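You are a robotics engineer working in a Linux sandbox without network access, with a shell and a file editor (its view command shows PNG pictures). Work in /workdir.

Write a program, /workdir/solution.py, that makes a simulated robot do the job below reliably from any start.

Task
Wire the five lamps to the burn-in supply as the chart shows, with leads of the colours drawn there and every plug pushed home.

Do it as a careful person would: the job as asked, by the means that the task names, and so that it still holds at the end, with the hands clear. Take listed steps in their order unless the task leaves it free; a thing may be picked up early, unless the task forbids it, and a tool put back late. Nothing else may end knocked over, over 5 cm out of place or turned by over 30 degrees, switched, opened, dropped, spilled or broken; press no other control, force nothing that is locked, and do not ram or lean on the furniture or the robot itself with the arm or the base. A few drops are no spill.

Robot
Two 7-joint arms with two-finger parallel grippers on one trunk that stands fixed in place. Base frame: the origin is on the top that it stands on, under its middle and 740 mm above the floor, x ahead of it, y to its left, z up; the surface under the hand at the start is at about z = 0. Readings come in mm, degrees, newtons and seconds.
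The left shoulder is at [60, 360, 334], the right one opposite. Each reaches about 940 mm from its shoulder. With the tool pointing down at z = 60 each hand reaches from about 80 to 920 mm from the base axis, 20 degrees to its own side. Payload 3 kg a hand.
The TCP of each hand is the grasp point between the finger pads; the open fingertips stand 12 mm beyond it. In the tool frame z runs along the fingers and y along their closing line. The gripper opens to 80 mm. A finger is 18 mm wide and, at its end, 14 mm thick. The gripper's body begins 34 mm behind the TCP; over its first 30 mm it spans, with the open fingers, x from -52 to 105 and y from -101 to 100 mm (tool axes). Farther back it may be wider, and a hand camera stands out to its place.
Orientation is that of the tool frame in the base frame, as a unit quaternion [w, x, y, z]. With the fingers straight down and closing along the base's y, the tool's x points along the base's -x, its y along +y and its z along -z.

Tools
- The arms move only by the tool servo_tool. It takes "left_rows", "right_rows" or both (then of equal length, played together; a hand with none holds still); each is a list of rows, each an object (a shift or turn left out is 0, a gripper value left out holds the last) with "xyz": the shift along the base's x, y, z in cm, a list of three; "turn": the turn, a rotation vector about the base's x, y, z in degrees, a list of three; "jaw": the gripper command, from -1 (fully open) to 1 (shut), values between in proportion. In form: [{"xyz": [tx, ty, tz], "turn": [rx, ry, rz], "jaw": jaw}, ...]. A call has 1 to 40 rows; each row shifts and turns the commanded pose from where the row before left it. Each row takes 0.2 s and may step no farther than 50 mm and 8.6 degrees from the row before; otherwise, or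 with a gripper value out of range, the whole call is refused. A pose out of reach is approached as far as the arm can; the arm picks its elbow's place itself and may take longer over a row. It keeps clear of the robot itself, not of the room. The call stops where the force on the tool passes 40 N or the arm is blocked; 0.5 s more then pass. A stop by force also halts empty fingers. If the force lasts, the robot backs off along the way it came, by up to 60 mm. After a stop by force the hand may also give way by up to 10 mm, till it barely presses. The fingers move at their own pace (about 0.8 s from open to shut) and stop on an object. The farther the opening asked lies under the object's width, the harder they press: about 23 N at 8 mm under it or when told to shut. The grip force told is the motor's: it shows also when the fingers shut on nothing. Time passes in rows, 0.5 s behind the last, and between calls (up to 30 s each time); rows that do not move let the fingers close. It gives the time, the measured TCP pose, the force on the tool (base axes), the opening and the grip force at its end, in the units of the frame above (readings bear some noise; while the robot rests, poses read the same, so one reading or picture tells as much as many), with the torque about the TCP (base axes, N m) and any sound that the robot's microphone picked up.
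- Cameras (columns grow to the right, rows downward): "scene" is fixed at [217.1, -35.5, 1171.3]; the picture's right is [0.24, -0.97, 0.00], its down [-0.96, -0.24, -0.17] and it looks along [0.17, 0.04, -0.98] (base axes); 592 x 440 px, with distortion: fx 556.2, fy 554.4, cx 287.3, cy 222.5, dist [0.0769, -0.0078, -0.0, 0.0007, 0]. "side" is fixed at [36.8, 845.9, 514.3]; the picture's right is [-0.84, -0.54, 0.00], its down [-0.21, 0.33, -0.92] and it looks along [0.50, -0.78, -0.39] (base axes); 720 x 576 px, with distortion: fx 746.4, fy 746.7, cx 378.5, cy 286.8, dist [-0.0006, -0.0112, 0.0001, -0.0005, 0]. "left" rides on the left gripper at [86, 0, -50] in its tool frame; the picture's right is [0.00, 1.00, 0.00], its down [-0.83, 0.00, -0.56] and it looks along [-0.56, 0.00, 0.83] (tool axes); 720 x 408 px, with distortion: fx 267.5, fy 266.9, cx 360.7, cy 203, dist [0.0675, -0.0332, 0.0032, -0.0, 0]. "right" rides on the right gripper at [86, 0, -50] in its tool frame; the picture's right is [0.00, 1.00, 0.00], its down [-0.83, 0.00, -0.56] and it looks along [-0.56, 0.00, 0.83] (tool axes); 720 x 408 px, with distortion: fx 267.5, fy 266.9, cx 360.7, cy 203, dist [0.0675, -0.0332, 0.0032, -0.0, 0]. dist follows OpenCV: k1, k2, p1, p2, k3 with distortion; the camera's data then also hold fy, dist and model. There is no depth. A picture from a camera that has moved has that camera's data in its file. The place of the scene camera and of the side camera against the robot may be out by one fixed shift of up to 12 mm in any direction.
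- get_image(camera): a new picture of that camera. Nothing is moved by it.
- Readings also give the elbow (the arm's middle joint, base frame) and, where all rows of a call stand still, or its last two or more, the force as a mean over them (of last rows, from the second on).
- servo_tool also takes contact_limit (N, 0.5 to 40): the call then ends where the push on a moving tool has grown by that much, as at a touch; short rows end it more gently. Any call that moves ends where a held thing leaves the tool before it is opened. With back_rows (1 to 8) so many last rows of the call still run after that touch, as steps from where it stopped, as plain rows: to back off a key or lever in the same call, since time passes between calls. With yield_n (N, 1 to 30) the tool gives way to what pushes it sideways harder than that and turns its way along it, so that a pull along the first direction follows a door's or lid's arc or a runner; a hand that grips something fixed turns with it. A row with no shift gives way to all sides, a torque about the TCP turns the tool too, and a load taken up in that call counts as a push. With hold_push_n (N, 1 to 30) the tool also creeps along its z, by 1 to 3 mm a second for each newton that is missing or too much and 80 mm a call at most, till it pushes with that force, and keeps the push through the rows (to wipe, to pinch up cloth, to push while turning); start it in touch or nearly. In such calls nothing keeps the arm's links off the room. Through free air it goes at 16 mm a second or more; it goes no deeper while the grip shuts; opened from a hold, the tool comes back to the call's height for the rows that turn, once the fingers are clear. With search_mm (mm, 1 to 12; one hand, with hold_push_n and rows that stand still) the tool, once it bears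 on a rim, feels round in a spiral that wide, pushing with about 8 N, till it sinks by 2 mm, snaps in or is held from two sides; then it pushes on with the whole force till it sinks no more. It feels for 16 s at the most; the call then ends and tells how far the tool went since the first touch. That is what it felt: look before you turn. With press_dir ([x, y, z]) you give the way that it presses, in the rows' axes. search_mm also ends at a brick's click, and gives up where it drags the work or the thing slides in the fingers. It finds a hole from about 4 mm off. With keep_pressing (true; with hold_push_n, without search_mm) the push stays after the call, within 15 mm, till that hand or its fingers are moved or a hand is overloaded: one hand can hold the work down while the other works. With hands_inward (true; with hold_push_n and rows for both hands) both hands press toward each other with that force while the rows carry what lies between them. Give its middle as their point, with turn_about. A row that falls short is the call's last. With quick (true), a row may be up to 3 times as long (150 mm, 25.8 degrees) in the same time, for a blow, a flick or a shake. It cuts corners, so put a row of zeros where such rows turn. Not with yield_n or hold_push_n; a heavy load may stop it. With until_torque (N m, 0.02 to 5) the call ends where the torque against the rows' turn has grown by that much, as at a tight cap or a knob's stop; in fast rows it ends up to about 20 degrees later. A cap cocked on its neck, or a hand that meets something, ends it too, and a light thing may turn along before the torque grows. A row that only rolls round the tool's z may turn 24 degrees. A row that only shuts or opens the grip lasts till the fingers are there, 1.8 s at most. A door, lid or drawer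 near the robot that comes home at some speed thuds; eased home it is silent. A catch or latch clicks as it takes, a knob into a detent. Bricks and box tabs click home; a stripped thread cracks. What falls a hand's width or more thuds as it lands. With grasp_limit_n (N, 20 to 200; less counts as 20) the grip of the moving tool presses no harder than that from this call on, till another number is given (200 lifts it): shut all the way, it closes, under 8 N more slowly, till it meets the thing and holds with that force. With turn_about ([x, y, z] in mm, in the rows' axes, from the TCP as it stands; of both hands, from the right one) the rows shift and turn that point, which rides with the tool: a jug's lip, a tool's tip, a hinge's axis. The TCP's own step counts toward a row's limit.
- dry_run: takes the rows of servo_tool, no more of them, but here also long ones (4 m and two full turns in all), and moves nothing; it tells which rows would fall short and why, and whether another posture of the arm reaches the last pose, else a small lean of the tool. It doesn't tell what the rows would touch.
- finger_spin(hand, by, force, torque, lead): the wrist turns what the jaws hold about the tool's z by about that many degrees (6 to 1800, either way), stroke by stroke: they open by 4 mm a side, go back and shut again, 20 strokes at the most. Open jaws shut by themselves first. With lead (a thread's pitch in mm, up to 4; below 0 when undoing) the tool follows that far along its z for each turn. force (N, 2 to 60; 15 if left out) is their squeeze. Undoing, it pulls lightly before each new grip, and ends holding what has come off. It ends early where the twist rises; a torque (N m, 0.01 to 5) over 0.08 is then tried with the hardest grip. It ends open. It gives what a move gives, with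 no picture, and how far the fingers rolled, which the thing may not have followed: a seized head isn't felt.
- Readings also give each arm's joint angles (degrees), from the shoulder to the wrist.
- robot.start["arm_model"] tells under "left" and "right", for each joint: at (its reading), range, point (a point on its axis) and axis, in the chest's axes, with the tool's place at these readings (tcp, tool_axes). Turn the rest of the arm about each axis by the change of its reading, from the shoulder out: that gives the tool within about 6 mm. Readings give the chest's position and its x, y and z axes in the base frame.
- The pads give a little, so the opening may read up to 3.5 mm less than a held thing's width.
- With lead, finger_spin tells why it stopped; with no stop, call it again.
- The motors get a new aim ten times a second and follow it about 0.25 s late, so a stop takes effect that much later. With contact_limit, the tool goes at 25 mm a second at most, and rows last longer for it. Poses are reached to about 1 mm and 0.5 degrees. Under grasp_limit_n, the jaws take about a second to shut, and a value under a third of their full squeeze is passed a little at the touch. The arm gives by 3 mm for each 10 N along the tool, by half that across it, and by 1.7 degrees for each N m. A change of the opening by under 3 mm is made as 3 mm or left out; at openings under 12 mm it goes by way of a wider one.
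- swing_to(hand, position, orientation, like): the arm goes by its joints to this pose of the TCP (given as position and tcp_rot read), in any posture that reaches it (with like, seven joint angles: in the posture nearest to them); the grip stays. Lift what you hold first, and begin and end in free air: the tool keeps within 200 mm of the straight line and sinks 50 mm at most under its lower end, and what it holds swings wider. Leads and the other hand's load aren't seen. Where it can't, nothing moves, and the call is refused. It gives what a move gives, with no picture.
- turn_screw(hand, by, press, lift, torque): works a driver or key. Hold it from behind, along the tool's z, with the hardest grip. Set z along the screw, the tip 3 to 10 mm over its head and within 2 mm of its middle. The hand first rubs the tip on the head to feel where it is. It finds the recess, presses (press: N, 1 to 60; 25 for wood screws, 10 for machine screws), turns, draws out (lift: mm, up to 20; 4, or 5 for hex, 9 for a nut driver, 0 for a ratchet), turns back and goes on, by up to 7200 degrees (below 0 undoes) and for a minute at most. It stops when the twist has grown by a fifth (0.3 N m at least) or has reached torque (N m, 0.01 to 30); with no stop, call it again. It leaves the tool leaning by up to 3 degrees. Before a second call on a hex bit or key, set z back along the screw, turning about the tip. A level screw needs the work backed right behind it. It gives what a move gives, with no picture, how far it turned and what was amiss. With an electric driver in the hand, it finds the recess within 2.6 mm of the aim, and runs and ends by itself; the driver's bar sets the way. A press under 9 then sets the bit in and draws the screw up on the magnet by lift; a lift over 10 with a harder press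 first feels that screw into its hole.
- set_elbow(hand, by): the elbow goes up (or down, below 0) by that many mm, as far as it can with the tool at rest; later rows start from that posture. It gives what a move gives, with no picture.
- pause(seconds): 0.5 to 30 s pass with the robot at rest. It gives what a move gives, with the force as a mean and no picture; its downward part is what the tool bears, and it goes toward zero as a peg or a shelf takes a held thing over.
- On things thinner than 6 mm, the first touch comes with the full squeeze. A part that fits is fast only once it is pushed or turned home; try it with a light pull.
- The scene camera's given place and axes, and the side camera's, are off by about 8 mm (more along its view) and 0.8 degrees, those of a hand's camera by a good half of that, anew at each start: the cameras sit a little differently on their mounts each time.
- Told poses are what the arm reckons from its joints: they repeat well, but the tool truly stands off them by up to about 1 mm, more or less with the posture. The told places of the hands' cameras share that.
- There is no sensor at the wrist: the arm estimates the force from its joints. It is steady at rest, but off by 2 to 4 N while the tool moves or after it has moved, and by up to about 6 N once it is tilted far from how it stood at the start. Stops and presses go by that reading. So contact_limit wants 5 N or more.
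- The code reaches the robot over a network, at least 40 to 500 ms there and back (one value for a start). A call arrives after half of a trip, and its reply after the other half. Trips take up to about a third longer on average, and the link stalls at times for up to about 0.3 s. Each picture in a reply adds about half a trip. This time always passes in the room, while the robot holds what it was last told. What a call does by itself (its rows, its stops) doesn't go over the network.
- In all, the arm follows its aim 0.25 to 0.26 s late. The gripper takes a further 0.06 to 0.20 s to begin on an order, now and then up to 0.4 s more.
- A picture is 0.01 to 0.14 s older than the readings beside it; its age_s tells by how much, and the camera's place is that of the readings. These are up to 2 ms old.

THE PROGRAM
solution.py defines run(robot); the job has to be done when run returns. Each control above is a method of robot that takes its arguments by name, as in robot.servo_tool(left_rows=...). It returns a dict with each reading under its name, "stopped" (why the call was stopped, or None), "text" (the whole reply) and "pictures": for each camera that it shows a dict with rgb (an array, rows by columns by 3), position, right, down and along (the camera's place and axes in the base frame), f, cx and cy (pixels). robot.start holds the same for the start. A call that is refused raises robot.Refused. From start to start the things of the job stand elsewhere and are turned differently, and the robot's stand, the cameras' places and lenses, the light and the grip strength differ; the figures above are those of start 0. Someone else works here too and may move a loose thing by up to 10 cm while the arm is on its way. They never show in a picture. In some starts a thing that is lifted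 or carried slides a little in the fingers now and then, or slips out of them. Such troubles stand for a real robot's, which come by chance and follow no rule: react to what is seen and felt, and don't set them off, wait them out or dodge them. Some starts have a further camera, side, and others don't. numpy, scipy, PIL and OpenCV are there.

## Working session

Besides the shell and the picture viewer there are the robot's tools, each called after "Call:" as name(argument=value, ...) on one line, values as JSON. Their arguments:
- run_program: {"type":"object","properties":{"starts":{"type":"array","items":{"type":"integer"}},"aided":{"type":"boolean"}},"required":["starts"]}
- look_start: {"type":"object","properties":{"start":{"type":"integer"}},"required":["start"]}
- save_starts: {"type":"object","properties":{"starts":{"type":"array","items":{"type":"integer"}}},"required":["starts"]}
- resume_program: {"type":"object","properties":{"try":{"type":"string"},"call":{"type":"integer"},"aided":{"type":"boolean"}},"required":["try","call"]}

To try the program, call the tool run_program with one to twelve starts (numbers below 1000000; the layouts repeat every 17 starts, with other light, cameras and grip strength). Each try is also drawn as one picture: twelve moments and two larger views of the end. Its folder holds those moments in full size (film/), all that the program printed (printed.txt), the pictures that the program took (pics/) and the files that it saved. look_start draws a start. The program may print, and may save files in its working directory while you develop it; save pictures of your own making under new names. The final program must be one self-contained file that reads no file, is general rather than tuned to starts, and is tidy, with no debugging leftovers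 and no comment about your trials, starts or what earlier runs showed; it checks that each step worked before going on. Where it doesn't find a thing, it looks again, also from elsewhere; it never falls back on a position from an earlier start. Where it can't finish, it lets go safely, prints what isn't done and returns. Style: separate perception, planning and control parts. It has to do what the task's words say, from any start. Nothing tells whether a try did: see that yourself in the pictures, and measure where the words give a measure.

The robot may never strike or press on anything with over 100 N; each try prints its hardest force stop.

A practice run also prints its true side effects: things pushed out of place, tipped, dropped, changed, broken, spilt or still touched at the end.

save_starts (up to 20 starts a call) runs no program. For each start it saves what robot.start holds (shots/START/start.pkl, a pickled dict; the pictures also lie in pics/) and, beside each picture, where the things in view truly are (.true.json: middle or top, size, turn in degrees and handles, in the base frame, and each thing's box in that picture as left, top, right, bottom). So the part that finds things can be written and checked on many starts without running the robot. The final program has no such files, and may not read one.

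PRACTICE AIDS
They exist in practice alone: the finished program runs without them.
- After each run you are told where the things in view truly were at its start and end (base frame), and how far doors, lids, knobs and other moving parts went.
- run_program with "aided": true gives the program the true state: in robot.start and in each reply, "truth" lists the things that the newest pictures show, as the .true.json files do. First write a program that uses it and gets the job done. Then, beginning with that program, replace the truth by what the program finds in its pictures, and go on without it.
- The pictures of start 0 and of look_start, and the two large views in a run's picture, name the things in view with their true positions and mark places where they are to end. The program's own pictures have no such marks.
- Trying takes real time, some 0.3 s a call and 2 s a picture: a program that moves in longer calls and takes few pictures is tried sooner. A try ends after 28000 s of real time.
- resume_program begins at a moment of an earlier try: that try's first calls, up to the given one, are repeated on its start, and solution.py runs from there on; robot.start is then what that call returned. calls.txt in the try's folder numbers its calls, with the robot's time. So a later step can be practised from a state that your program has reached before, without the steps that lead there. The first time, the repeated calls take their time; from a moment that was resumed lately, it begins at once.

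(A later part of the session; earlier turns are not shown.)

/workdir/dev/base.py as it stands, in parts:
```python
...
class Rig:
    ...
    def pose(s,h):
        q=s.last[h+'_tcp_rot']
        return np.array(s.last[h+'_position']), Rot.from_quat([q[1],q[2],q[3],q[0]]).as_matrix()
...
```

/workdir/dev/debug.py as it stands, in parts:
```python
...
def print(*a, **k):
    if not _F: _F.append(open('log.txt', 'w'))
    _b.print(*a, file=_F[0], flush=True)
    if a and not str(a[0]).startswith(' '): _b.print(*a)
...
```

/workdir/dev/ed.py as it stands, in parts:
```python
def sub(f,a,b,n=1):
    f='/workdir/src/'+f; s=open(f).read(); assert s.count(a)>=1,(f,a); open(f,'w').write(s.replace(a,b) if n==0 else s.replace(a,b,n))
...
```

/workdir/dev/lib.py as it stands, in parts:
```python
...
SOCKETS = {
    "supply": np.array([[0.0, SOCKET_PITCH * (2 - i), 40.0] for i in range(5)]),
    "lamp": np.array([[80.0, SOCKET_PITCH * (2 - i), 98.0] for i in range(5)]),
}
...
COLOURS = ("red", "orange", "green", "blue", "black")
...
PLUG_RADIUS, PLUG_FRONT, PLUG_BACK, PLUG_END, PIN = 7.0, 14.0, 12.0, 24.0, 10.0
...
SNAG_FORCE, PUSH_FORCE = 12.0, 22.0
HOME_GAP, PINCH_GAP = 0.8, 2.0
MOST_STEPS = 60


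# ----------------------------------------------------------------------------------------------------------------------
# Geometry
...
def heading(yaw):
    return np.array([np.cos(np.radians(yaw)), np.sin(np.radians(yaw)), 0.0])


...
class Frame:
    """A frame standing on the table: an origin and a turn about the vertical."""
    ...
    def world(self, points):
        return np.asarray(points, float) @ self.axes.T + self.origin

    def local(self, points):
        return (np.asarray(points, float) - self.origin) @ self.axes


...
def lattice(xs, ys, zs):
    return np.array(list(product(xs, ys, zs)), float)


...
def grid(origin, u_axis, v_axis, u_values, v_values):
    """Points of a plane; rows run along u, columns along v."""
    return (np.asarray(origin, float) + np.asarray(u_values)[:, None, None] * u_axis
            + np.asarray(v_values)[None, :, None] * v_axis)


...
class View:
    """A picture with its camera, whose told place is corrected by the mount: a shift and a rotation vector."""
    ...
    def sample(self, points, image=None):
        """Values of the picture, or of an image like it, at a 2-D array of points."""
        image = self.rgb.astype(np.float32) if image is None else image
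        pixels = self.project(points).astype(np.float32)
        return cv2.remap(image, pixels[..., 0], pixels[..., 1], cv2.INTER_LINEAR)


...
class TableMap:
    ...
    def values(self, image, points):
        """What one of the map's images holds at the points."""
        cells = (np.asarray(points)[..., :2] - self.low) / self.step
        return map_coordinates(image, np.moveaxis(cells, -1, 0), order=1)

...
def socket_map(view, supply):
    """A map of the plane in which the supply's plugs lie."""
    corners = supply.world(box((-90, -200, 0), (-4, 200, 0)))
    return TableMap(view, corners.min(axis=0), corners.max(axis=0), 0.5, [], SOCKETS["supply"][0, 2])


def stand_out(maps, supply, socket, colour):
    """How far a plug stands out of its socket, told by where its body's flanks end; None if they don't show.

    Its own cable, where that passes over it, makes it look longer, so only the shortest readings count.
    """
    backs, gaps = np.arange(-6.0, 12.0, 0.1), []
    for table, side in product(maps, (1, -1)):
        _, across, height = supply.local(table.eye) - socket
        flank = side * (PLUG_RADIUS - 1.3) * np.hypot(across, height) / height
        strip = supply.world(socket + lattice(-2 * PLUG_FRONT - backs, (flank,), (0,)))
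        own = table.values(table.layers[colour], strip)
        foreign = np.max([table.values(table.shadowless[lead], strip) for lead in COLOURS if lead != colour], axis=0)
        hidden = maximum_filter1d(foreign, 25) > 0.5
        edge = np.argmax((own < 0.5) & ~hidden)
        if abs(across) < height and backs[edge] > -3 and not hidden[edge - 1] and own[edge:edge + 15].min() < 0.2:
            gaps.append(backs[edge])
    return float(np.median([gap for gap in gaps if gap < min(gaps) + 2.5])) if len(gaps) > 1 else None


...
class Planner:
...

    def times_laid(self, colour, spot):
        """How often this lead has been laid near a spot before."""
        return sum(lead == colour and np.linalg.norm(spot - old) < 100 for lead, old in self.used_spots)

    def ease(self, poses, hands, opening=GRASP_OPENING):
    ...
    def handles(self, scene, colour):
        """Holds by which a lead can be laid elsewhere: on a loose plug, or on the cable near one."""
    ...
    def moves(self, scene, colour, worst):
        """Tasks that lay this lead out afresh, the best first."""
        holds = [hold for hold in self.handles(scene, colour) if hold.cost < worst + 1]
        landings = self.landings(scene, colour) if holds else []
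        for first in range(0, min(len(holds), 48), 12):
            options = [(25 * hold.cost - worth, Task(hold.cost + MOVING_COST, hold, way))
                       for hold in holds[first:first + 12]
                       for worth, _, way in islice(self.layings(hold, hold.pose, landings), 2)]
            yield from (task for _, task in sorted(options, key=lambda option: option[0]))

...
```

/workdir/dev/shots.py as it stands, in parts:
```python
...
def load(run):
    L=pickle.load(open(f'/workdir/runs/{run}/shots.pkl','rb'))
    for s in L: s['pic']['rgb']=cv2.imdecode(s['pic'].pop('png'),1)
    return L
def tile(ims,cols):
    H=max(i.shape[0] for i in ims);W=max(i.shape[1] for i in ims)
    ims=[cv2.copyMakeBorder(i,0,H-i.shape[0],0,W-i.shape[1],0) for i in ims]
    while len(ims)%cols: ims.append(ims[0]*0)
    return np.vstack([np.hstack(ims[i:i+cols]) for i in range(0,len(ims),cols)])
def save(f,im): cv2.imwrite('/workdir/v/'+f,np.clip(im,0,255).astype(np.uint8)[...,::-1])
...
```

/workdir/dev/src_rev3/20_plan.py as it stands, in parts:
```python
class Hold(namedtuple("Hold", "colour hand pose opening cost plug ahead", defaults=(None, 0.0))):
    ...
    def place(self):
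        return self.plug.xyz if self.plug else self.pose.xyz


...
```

```bash
cd /workdir/dev; cat > t82.py <<'E'
from lib import *; from shots import *
D=pickle.load(open('insp.pkl','rb')); out=[]; rows=[]
for name,S,m,f,w in D:
    sup=Frame(*f); maps=[socket_map(View(p,m),sup) for p in S]
    g={c:stand_out(maps,sup,SOCKETS['supply'][w[c]['supply']],c) for c in COLOURS}
    for c in COLOURS:
        so=SOCKETS['supply'][w[c]['supply']]
        G=sup.world(so+grid([0,0,0],heading(0),heading(90),np.arange(-48,6.1,.25),np.arange(-20,20.1,.25)))
        rec=[]
        for t,p in zip(maps,S):
            e=sup.local(t.eye)-so
            if abs(e[1])<e[2]:
                rec.append(dict(eye=e,own=t.values(t.layers[c],G).astype(np.float16),foreign=np.max([t.values(t.shadowless[l],G) for l in COLOURS if l!=c],axis=0).astype(np.float16),rgb=np.clip(View(p,m).sample(G),0,255).astype(np.uint8)))
        out.append((name,c,g[c],rec))
pickle.dump(out,open('plugs.pkl','wb'))
print([(n,c,g and round(g,1)) for n,c,g,_ in out if g is None or g>0.9])
E
time python3 t82.py
```

```text
[('048_start179#0', 'black', 1.1), ('048_start182#2', 'orange', 3.8), ('048_start202#0', 'red', None), ('048_start202#0', 'green', None), ('048_start202#0', 'blue', None), ('048_start202#0', 'black', None), ('049_start219#0', 'red', None), ('049_start219#0', 'green', None), ('049_start219#0', 'blue', None), ('049_start219#0', 'black', None), ('049_start219#1', 'red', None), ('049_start219#1', 'blue', None), ('049_start219#2', 'red', None), ('049_start219#2', 'blue', None), ('049_start219#2', 'black', None), ('049_start219#3', 'red', None), ('049_start219#3', 'blue', None), ('051_start230#0', 'blue', 2.9), ('051_start230#1', 'blue', 3.0), ('051_start230#2', 'blue', 3.0), ('051_start249#1', 'black', 1.4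), ('057_start266#0', 'red', 2.5), ('057_start266#0', 'blue', 3.4), ('057_start266#1', 'blue', 2.1), ('057_start270#0', 'red', None), ('057_start270#0', 'orange', None), ('057_start270#0', 'green', None), ('057_start270#0', 'blue', None), ('057_start270#0', 'black', 3.7), ('057_start281#0', 'black', 1.1), ('057_start281#1', 'black', 1.1), ('057_start283#0', 'orange', 1.3), ('057_start283#1', 'orange', 4.1), ('057_start283#2', 'orange', 9.6), ('057_start283#3', 'orange', None), ('057_start283#3', 'green', None)]
real	1m30.082s
user	1m27.988s
sys	0m2.677s
```

```bash
cd /workdir/dev; cat > t83.py <<'E'
from lib import *; from shots import *
D=pickle.load(open('plugs.pkl','rb'))
want=[('051_start230#0','blue'),('048_start182#2','orange'),('051_start249#1','black'),('057_start266#0','red'),('057_start266#0','blue'),('057_start266#1','blue'),('057_start270#0','black'),('057_start281#0','black'),('057_start283#1','orange'),('057_start283#2','orange')]
rows=[]
for n,c,g,rec in D:
    if (n,c) in want:
        ims=[]
        for r in rec[:5]:
            im=r['rgb'].copy(); im[192,::4]=255; im[80,::4]=255; ims.append(im)
        while len(ims)<5: ims.append(ims[0]*0)
        im=np.hstack(ims); cv2.putText(im,f'{n} {c} {g:.1f}',(2,12),0,.45,(255,255,0),1); rows.append(im)
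save('a.png',tile(rows,2))
E
python3 t83.py
```

```text
(no output)
```

View /workdir/v/a.png

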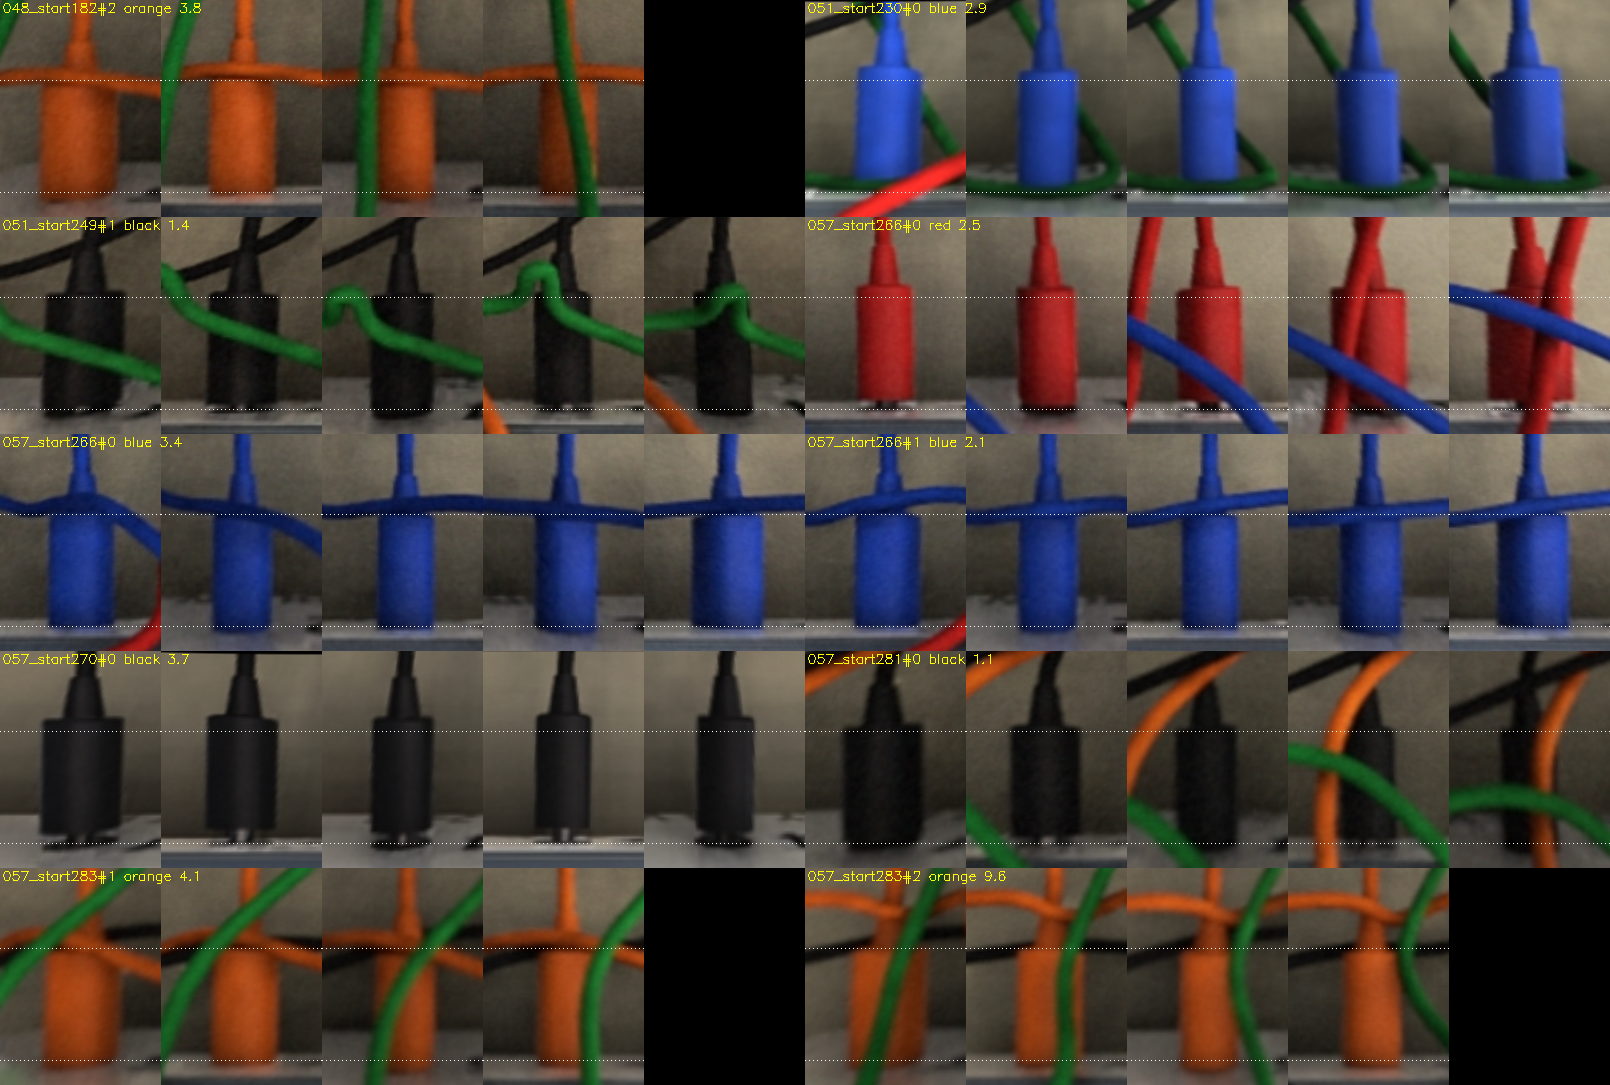

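```bash
cd /workdir/dev; cat > t84.py <<'E'
from lib import *; from shots import *
D=pickle.load(open('plugs.pkl','rb'))
def val(im,x,y): return map_coordinates(im.astype(np.float32),[(x+48)/.25,(y+20)/.25+0*x],order=1)
def so(rec,mode,off=4.5):
    backs,gaps=np.arange(-6,12,.1),[]
    for r,side in product(rec,(1,-1)):
        _,across,height=r['eye']; k=np.hypot(across,height)/height; flank=side*(PLUG_RADIUS-1.3)*k; x=-28-backs
        own=val(r['own'],x,flank); hidden=maximum_filter1d(val(r['foreign'],x,flank),25)>.5
        beside=val(r['own'],x,side*(PLUG_RADIUS+off)*k)
        edge=np.argmax((own<.5)&~hidden)
        crossed=beside[:edge+15].max()>.9 if mode==3 else beside[:edge+15].max()>.5
        if mode in(1,3) and crossed: continue
        if mode==2 and crossed and backs[edge]>HOME_GAP: continue
        if backs[edge]>-3 and not hidden[edge-1] and own[edge:edge+15].min()<.2: gaps.append(backs[edge])
    return float(np.median([g for g in gaps if g<min(gaps)+2.5])) if len(gaps)>1 else None
f=lambda g:None if g is None else round(g,1)
for n,c,g,rec in D:
    r=[so(rec,m) for m in (0,1,2,3)]
    if any(x is not None and x>.9 for x in r) or len({x is None for x in r})>1: print(n,c,[f(x) for x in r])
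print(len(D))
E
python3 t84.py
cat > t85.py <<'E'
import re,glob,numpy as np,collections
st=collections.Counter()
for f in sorted(glob.glob('/workdir/runs/0[345]*/log.txt')):
    ev=[]
    for l in open(f):
        m=re.match(r" (tow|connect) Hold\(colour='(\w+)'",l)
        if m: ev.append([m[1],m[2],None])
        elif l.startswith('UNPLUG'): ev.append(['unplug',None,None])
        m=re.match(r" landing Pose\(xyz=array\(\[ *([-\d.]+) *, *([-\d.]+)",l)
        if m and ev: ev[-1][2]=np.array([float(m[1]),float(m[2])])
    ev=[e for e in ev if not (e[0]=='tow' and e[2] is None)]; run=0
    for i,e in enumerate(ev[:-1]):
        if e[0]!='tow': run=0; continue
        p=ev[i-1] if i else None
        run=run+1 if p and p[0]=='tow' and p[1]==e[1] and np.linalg.norm(p[2]-e[2])<100 else 1
        nx=ev[i+1]; st[(run,'again' if nx[0]=='tow' and nx[1]==e[1] else nx[0])]+=1
for k in sorted(st): print(k,st[k])
E
python3 t85.py
```

```text
048_start179#0 black [1.1, 1.1, 1.1, 1.1]
048_start181#0 orange [0.1, None, 0.1, 0.3]
048_start182#0 orange [0.5, None, None, 0.1]
048_start182#2 orange [3.8, None, None, None]
048_start184#1 orange [-0.3, None, -0.3, None]
048_start198#1 orange [0.6, None, 0.5, None]
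049_start219#3 green [-1.7, None, -1.7, None]
051_start230#0 blue [2.9, 2.9, 2.9, 2.9]
051_start230#1 blue [3.0, 3.0, 3.0, 3.0]
051_start230#2 blue [3.0, 3.0, 3.0, 3.0]
051_start249#1 orange [-0.3, None, -0.3, -0.3]
051_start249#1 black [1.4, 1.4, 1.4, 1.4]
055_start260#0 orange [-0.1, None, -0.1, None]
055_start263#0 orange [-0.2, None, -0.2, None]
057_start266#0 red [2.5, 2.5, 2.5, 2.5]
057_start266#0 orange [-0.7, None, -0.7, None]
057_start266#0 blue [3.4, None, None, None]
057_start266#1 orange [-0.9, None, -0.9, None]
057_start266#1 blue [2.1, None, None, None]
057_start266#2 orange [-0.4, None, -0.4, None]
057_start270#0 black [3.7, 3.7, 3.7, 3.7]
057_start281#0 black [1.1, 1.1, 1.1, 1.1]
057_start281#1 black [1.1, 1.3, 1.3, 1.3]
057_start283#0 orange [1.3, 1.2, 0.3, 1.2]
057_start283#1 orange [4.1, None, None, None]
057_start283#2 orange [9.6, None, None, 9.6]
059_start283#0 orange [0.6, None, 0.4, 0.4]
460
(1, 'again') 41
(1, 'connect') 190
(1, 'tow') 3
(1, 'unplug') 1
(2, 'again') 8
(2, 'connect') 9
(3, 'again') 4
(4, 'again') 1
(4, 'connect') 3
```

```bash
cd /workdir; python3 - <<'E'
exec(open('/workdir/dev/ed.py').read())
sub('13_leads.py','''    Its own cable, where that passes over it, makes it look longer, so only the shortest readings count.
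    """''','''    Its own cable, where that passes over it, makes it look longer. So only the shortest readings count, and a long
    one doesn't where that cable shows beside the plug.
    """''')
sub('13_leads.py','''        flank = side * (PLUG_RADIUS - 1.3) * np.hypot(across, height) / height
        strip = supply.world(socket + lattice(-2 * PLUG_FRONT - backs, (flank,), (0,)))
        own = table.values(table.layers[colour], strip)
        foreign = np.max([table.values(table.shadowless[lead], strip) for lead in COLOURS if lead != colour], axis=0)
        hidden = maximum_filter1d(foreign, 25) > 0.5
        edge = np.argmax((own < 0.5) & ~hidden)
        if abs(across) < height and backs[edge] > -3 and not hidden[edge - 1] and own[edge:edge + 15].min() < 0.2:
            gaps.append(backs[edge])
''','''        flanks = side * (PLUG_RADIUS + np.array([-1.3, 4.5])) * np.hypot(across, height) / height
        strip, outer = (supply.world(socket + lattice(-2 * PLUG_FRONT - backs, (flank,), (0,))) for flank in flanks)
        own, beside = (table.values(table.layers[colour], points) for points in (strip, outer))
        foreign = np.max([table.values(table.shadowless[lead], strip) for lead in COLOURS if lead != colour], axis=0)
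        hidden = maximum_filter1d(foreign, 25) > 0.5
        edge = np.argmax((own < 0.5) & ~hidden)
        sharp = not hidden[edge - 1] and own[edge:edge + 15].min() < 0.2
        crossed = backs[edge] > HOME_GAP and beside[:edge + 15].max() > 0.5
        if abs(across) < height and backs[edge] > -3 and sharp and not crossed:
            gaps.append(backs[edge])
''')
sub('20_plan.py','''    def times_laid(self, colour, spot):
        """How often this lead has been laid near a spot before."""
        return sum(lead == colour and np.linalg.norm(spot - old) < 100 for lead, old in self.used_spots)
''','''    def times_laid(self, colour, spot, last=0):
        """How often this lead has been laid near a spot: before at all, or of so many last times that any was laid."""
        return sum(lead == colour and np.linalg.norm(spot - old) < 100 for lead, old in self.used_spots[-last:])
''')
sub('20_plan.py','''        """Tasks that lay this lead out afresh, the best first."""
        holds = [hold for hold in self.handles(scene, colour) if hold.cost < worst + 1]
        landings = self.landings(scene, colour) if holds else []
''','''        """Tasks that lay this lead out afresh, the best first; but not at a place from which it keeps springing back."""
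        holds = [hold for hold in self.handles(scene, colour) if hold.cost < worst + 1]
        landings = [(worth, pose) for worth, pose in (self.landings(scene, colour) if holds else [])
                    if self.times_laid(colour, pose.xyz, MOST_REPEATS) < MOST_REPEATS]
''')
sub('00_head.py','''HOME_GAP, PINCH_GAP = 0.8, 2.0
MOST_STEPS = 60
''','''HOME_GAP, PINCH_GAP = 0.8, 2.0

# How many steps the job may take, and how often in a row a lead may be laid at the same place.
MOST_STEPS, MOST_REPEATS = 60, 4
''')
E
awk 'length>120{print FILENAME": "FNR}' src/*.py
dev/build.sh; cd dev; python3 - <<'E'
from lib import *; from shots import *
D=pickle.load(open('insp.pkl','rb'))
for name,S,m,f,w in D:
    if name in('051_start230#0','057_start266#0','057_start266#1','057_start270#0','057_start283#1','057_start283#2','057_start281#0','055_start260#0'):
        sup=Frame(*f); maps=[socket_map(View(p,m),sup) for p in S]
        print(name,{c:(lambda g:g and round(g,1))(stand_out(maps,sup,SOCKETS['supply'][w[c]['supply']],c)) for c in COLOURS})
E
cd ..; dev/build.sh dev/x_state.py dev/x_go.py dev/debug.py
```

```text
src/20_plan.py: 492
051_start230#0 {'red': -0.4, 'orange': -0.3, 'green': -0.2, 'blue': 2.9, 'black': -0.5}
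055_start260#0 {'red': -0.3, 'orange': -0.1, 'green': -0.4, 'blue': -0.4, 'black': -0.4}
057_start266#0 {'red': 2.5, 'orange': -0.7, 'green': -0.1, 'blue': None, 'black': -0.4}
057_start266#1 {'red': -0.0, 'orange': -0.9, 'green': -0.2, 'blue': None, 'black': -0.4}
057_start270#0 {'red': None, 'orange': None, 'green': None, 'blue': None, 'black': 3.7}
057_start281#0 {'red': -0.5, 'orange': -0.8, 'green': -0.9, 'blue': -0.3, 'black': 1.1}
057_start283#1 {'red': -0.4, 'orange': None, 'green': -0.3, 'blue': -0.4, 'black': -0.9}
057_start283#2 {'red': -0.3, 'orange': None, 'green': -0.7, 'blue': -0.5, 'black': -0.8}
```

Call:
resume_program(try="057_start287", call=402)

```text
start 287: the program ran to its end; ended at 2421 s after 406 calls; force stops 1, the hardest at 40 N; side effects: none; picture: runs/061_start287/film.png
truly, at the start (base frame, mm): red lead middle [282.0, 126.0, 4.0]; red plug middle [406.0, 101.0, 7.0], turned -113.0 degrees; red plug middle [374.0, 59.0, 7.0], turned -107.0 degrees; blue lead middle [262.0, 157.0, 3.0]; blue plug middle [378.0, 189.0, 7.0], turned -85.0 degrees; blue plug middle [381.0, 144.0, 7.0], turned -87.0 degrees; green lead middle [386.0, -461.0, 4.0]; green plug middle [493.0, -421.0, 7.0], turned -73.0 degrees; green plug middle [506.0, -463.0, 7.0], turned -73.0 degrees; black lead middle [288.0, 360.0, 3.0]; black plug middle [408.0, 356.0, 7.0], turned -102.0 degrees; black plug middle [398.0, 313.0, 7.0], turned -103.0 degrees; orange lead middle [305.0, -431.0, 3.0]; orange plug middle [425.0, -434.0, 7.0], turned -102.0 degrees; orange plug middle [416.0, -477.0, 7.0], turned -102.0 degrees; wiring chart middle [553.0, 274.0, 133.0], turned -93.0 degrees
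truly, at the end (base frame, mm): red lead middle [291.0, -10.0, 38.0]; red plug middle [316.0, -20.0, 40.0], turned 90.0 degrees; red plug middle [396.0, -85.0, 98.0], turned -90.0 degrees; blue lead middle [270.0, -6.0, 47.0]; blue plug middle [316.0, -85.0, 40.0], turned -90.0 degrees; blue plug middle [396.0, -20.0, 98.0], turned -71.0 degrees; green lead middle [257.0, -230.0, 55.0]; green plug middle [316.0, -150.0, 40.0], turned -82.0 degrees; green plug middle [396.0, -280.0, 98.0], turned -89.0 degrees; black lead middle [298.0, -226.0, 65.0]; black plug middle [316.0, -215.0, 40.0], turned -90.0 degrees; black plug middle [396.0, -150.0, 98.0], turned -90.0 degrees; orange lead middle [257.0, -227.0, 35.0]; orange plug middle [396.0, -215.0, 98.0], turned -90.0 degrees; orange plug middle [316.0, -280.0, 40.0], turned -89.0 degrees
UNPLUG ('black', 'lamp')
inspect 0
gaps orange:0.1 black:0.1 green:0.1 blue:-0.0 red:-0.2
done in 13 clock 2416
real time 554 cpu 33
```

```bash
cd /workdir; python3 - <<'E'
exec(open('/workdir/dev/ed.py').read())
sub('20_plan.py','"""Tasks that lay this lead out afresh, the best first; but not at a place from which it keeps springing back."""','"""Tasks that lay this lead out afresh, the best first; none to a place that it keeps springing back from."""')
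sub('20_plan.py','"""How often this lead has been laid near a spot: before at all, or of so many last times that any was laid."""','"""How often this lead has been laid near a spot: in all, or among the last so many layings of any lead."""')
E
awk 'length>120{print FILENAME": "FNR}' src/*.py; dev/build.sh; python3 -m pyflakes solution.py 2>&1 | head; diff solution.py dev/final_rev14.py; cp -r src dev/src_rev15; cp solution.py dev/final_rev15.py; python3 -c "
print([s for s in range(288,360) if s%17 in (9,11,15)])"
```

```text
python3.13: No module named pyflakes
67,69c67
< 
< # How many steps the job may take, and how often in a row a lead may be laid at the same place.
< MOST_STEPS, MOST_REPEATS = 60, 4
---
> MOST_STEPS = 60
482,483c480
<     Its own cable, where that passes over it, makes it look longer. So only the shortest readings count, and a long
<     one doesn't where that cable shows beside the plug.
---
>     Its own cable, where that passes over it, makes it look longer, so only the shortest readings count.
488,490c485,487
<         flanks = side * (PLUG_RADIUS + np.array([-1.3, 4.5])) * np.hypot(across, height) / height
<         strip, outer = (supply.world(socket + lattice(-2 * PLUG_FRONT - backs, (flank,), (0,))) for flank in flanks)
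<         own, beside = (table.values(table.layers[colour], points) for points in (strip, outer))
---
>         flank = side * (PLUG_RADIUS - 1.3) * np.hypot(across, height) / height
>         strip = supply.world(socket + lattice(-2 * PLUG_FRONT - backs, (flank,), (0,)))
>         own = table.values(table.layers[colour], strip)
494,496c491
<         sharp = not hidden[edge - 1] and own[edge:edge + 15].min() < 0.2
<         crossed = backs[edge] > HOME_GAP and beside[:edge + 15].max() > 0.5
<         if abs(across) < height and backs[edge] > -3 and sharp and not crossed:
---
>         if abs(across) < height and backs[edge] > -3 and not hidden[edge - 1] and own[edge:edge + 15].min() < 0.2:
866,868c861,863
<     def times_laid(self, colour, spot, last=0):
<         """How often this lead has been laid near a spot: in all, or among the last so many layings of any lead."""
<         return sum(lead == colour and np.linalg.norm(spot - old) < 100 for lead, old in self.used_spots[-last:])
---
>     def times_laid(self, colour, spot):
>         """How often this lead has been laid near a spot before."""
>         return sum(lead == colour and np.linalg.norm(spot - old) < 100 for lead, old in self.used_spots)
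1081c1076
<         """Tasks that lay this lead out afresh, the best first; none to a place that it keeps springing back from."""
---
>         """Tasks that lay this lead out afresh, the best first."""
1083,1084c1078
<         landings = [(worth, pose) for worth, pose in (self.landings(scene, colour) if holds else [])
<                     if self.times_laid(colour, pose.xyz, MOST_REPEATS) < MOST_REPEATS]
---
>         landings = self.landings(scene, colour) if holds else []
[298, 300, 304, 315, 317, 321, 332, 334, 338, 349, 351, 355]
```

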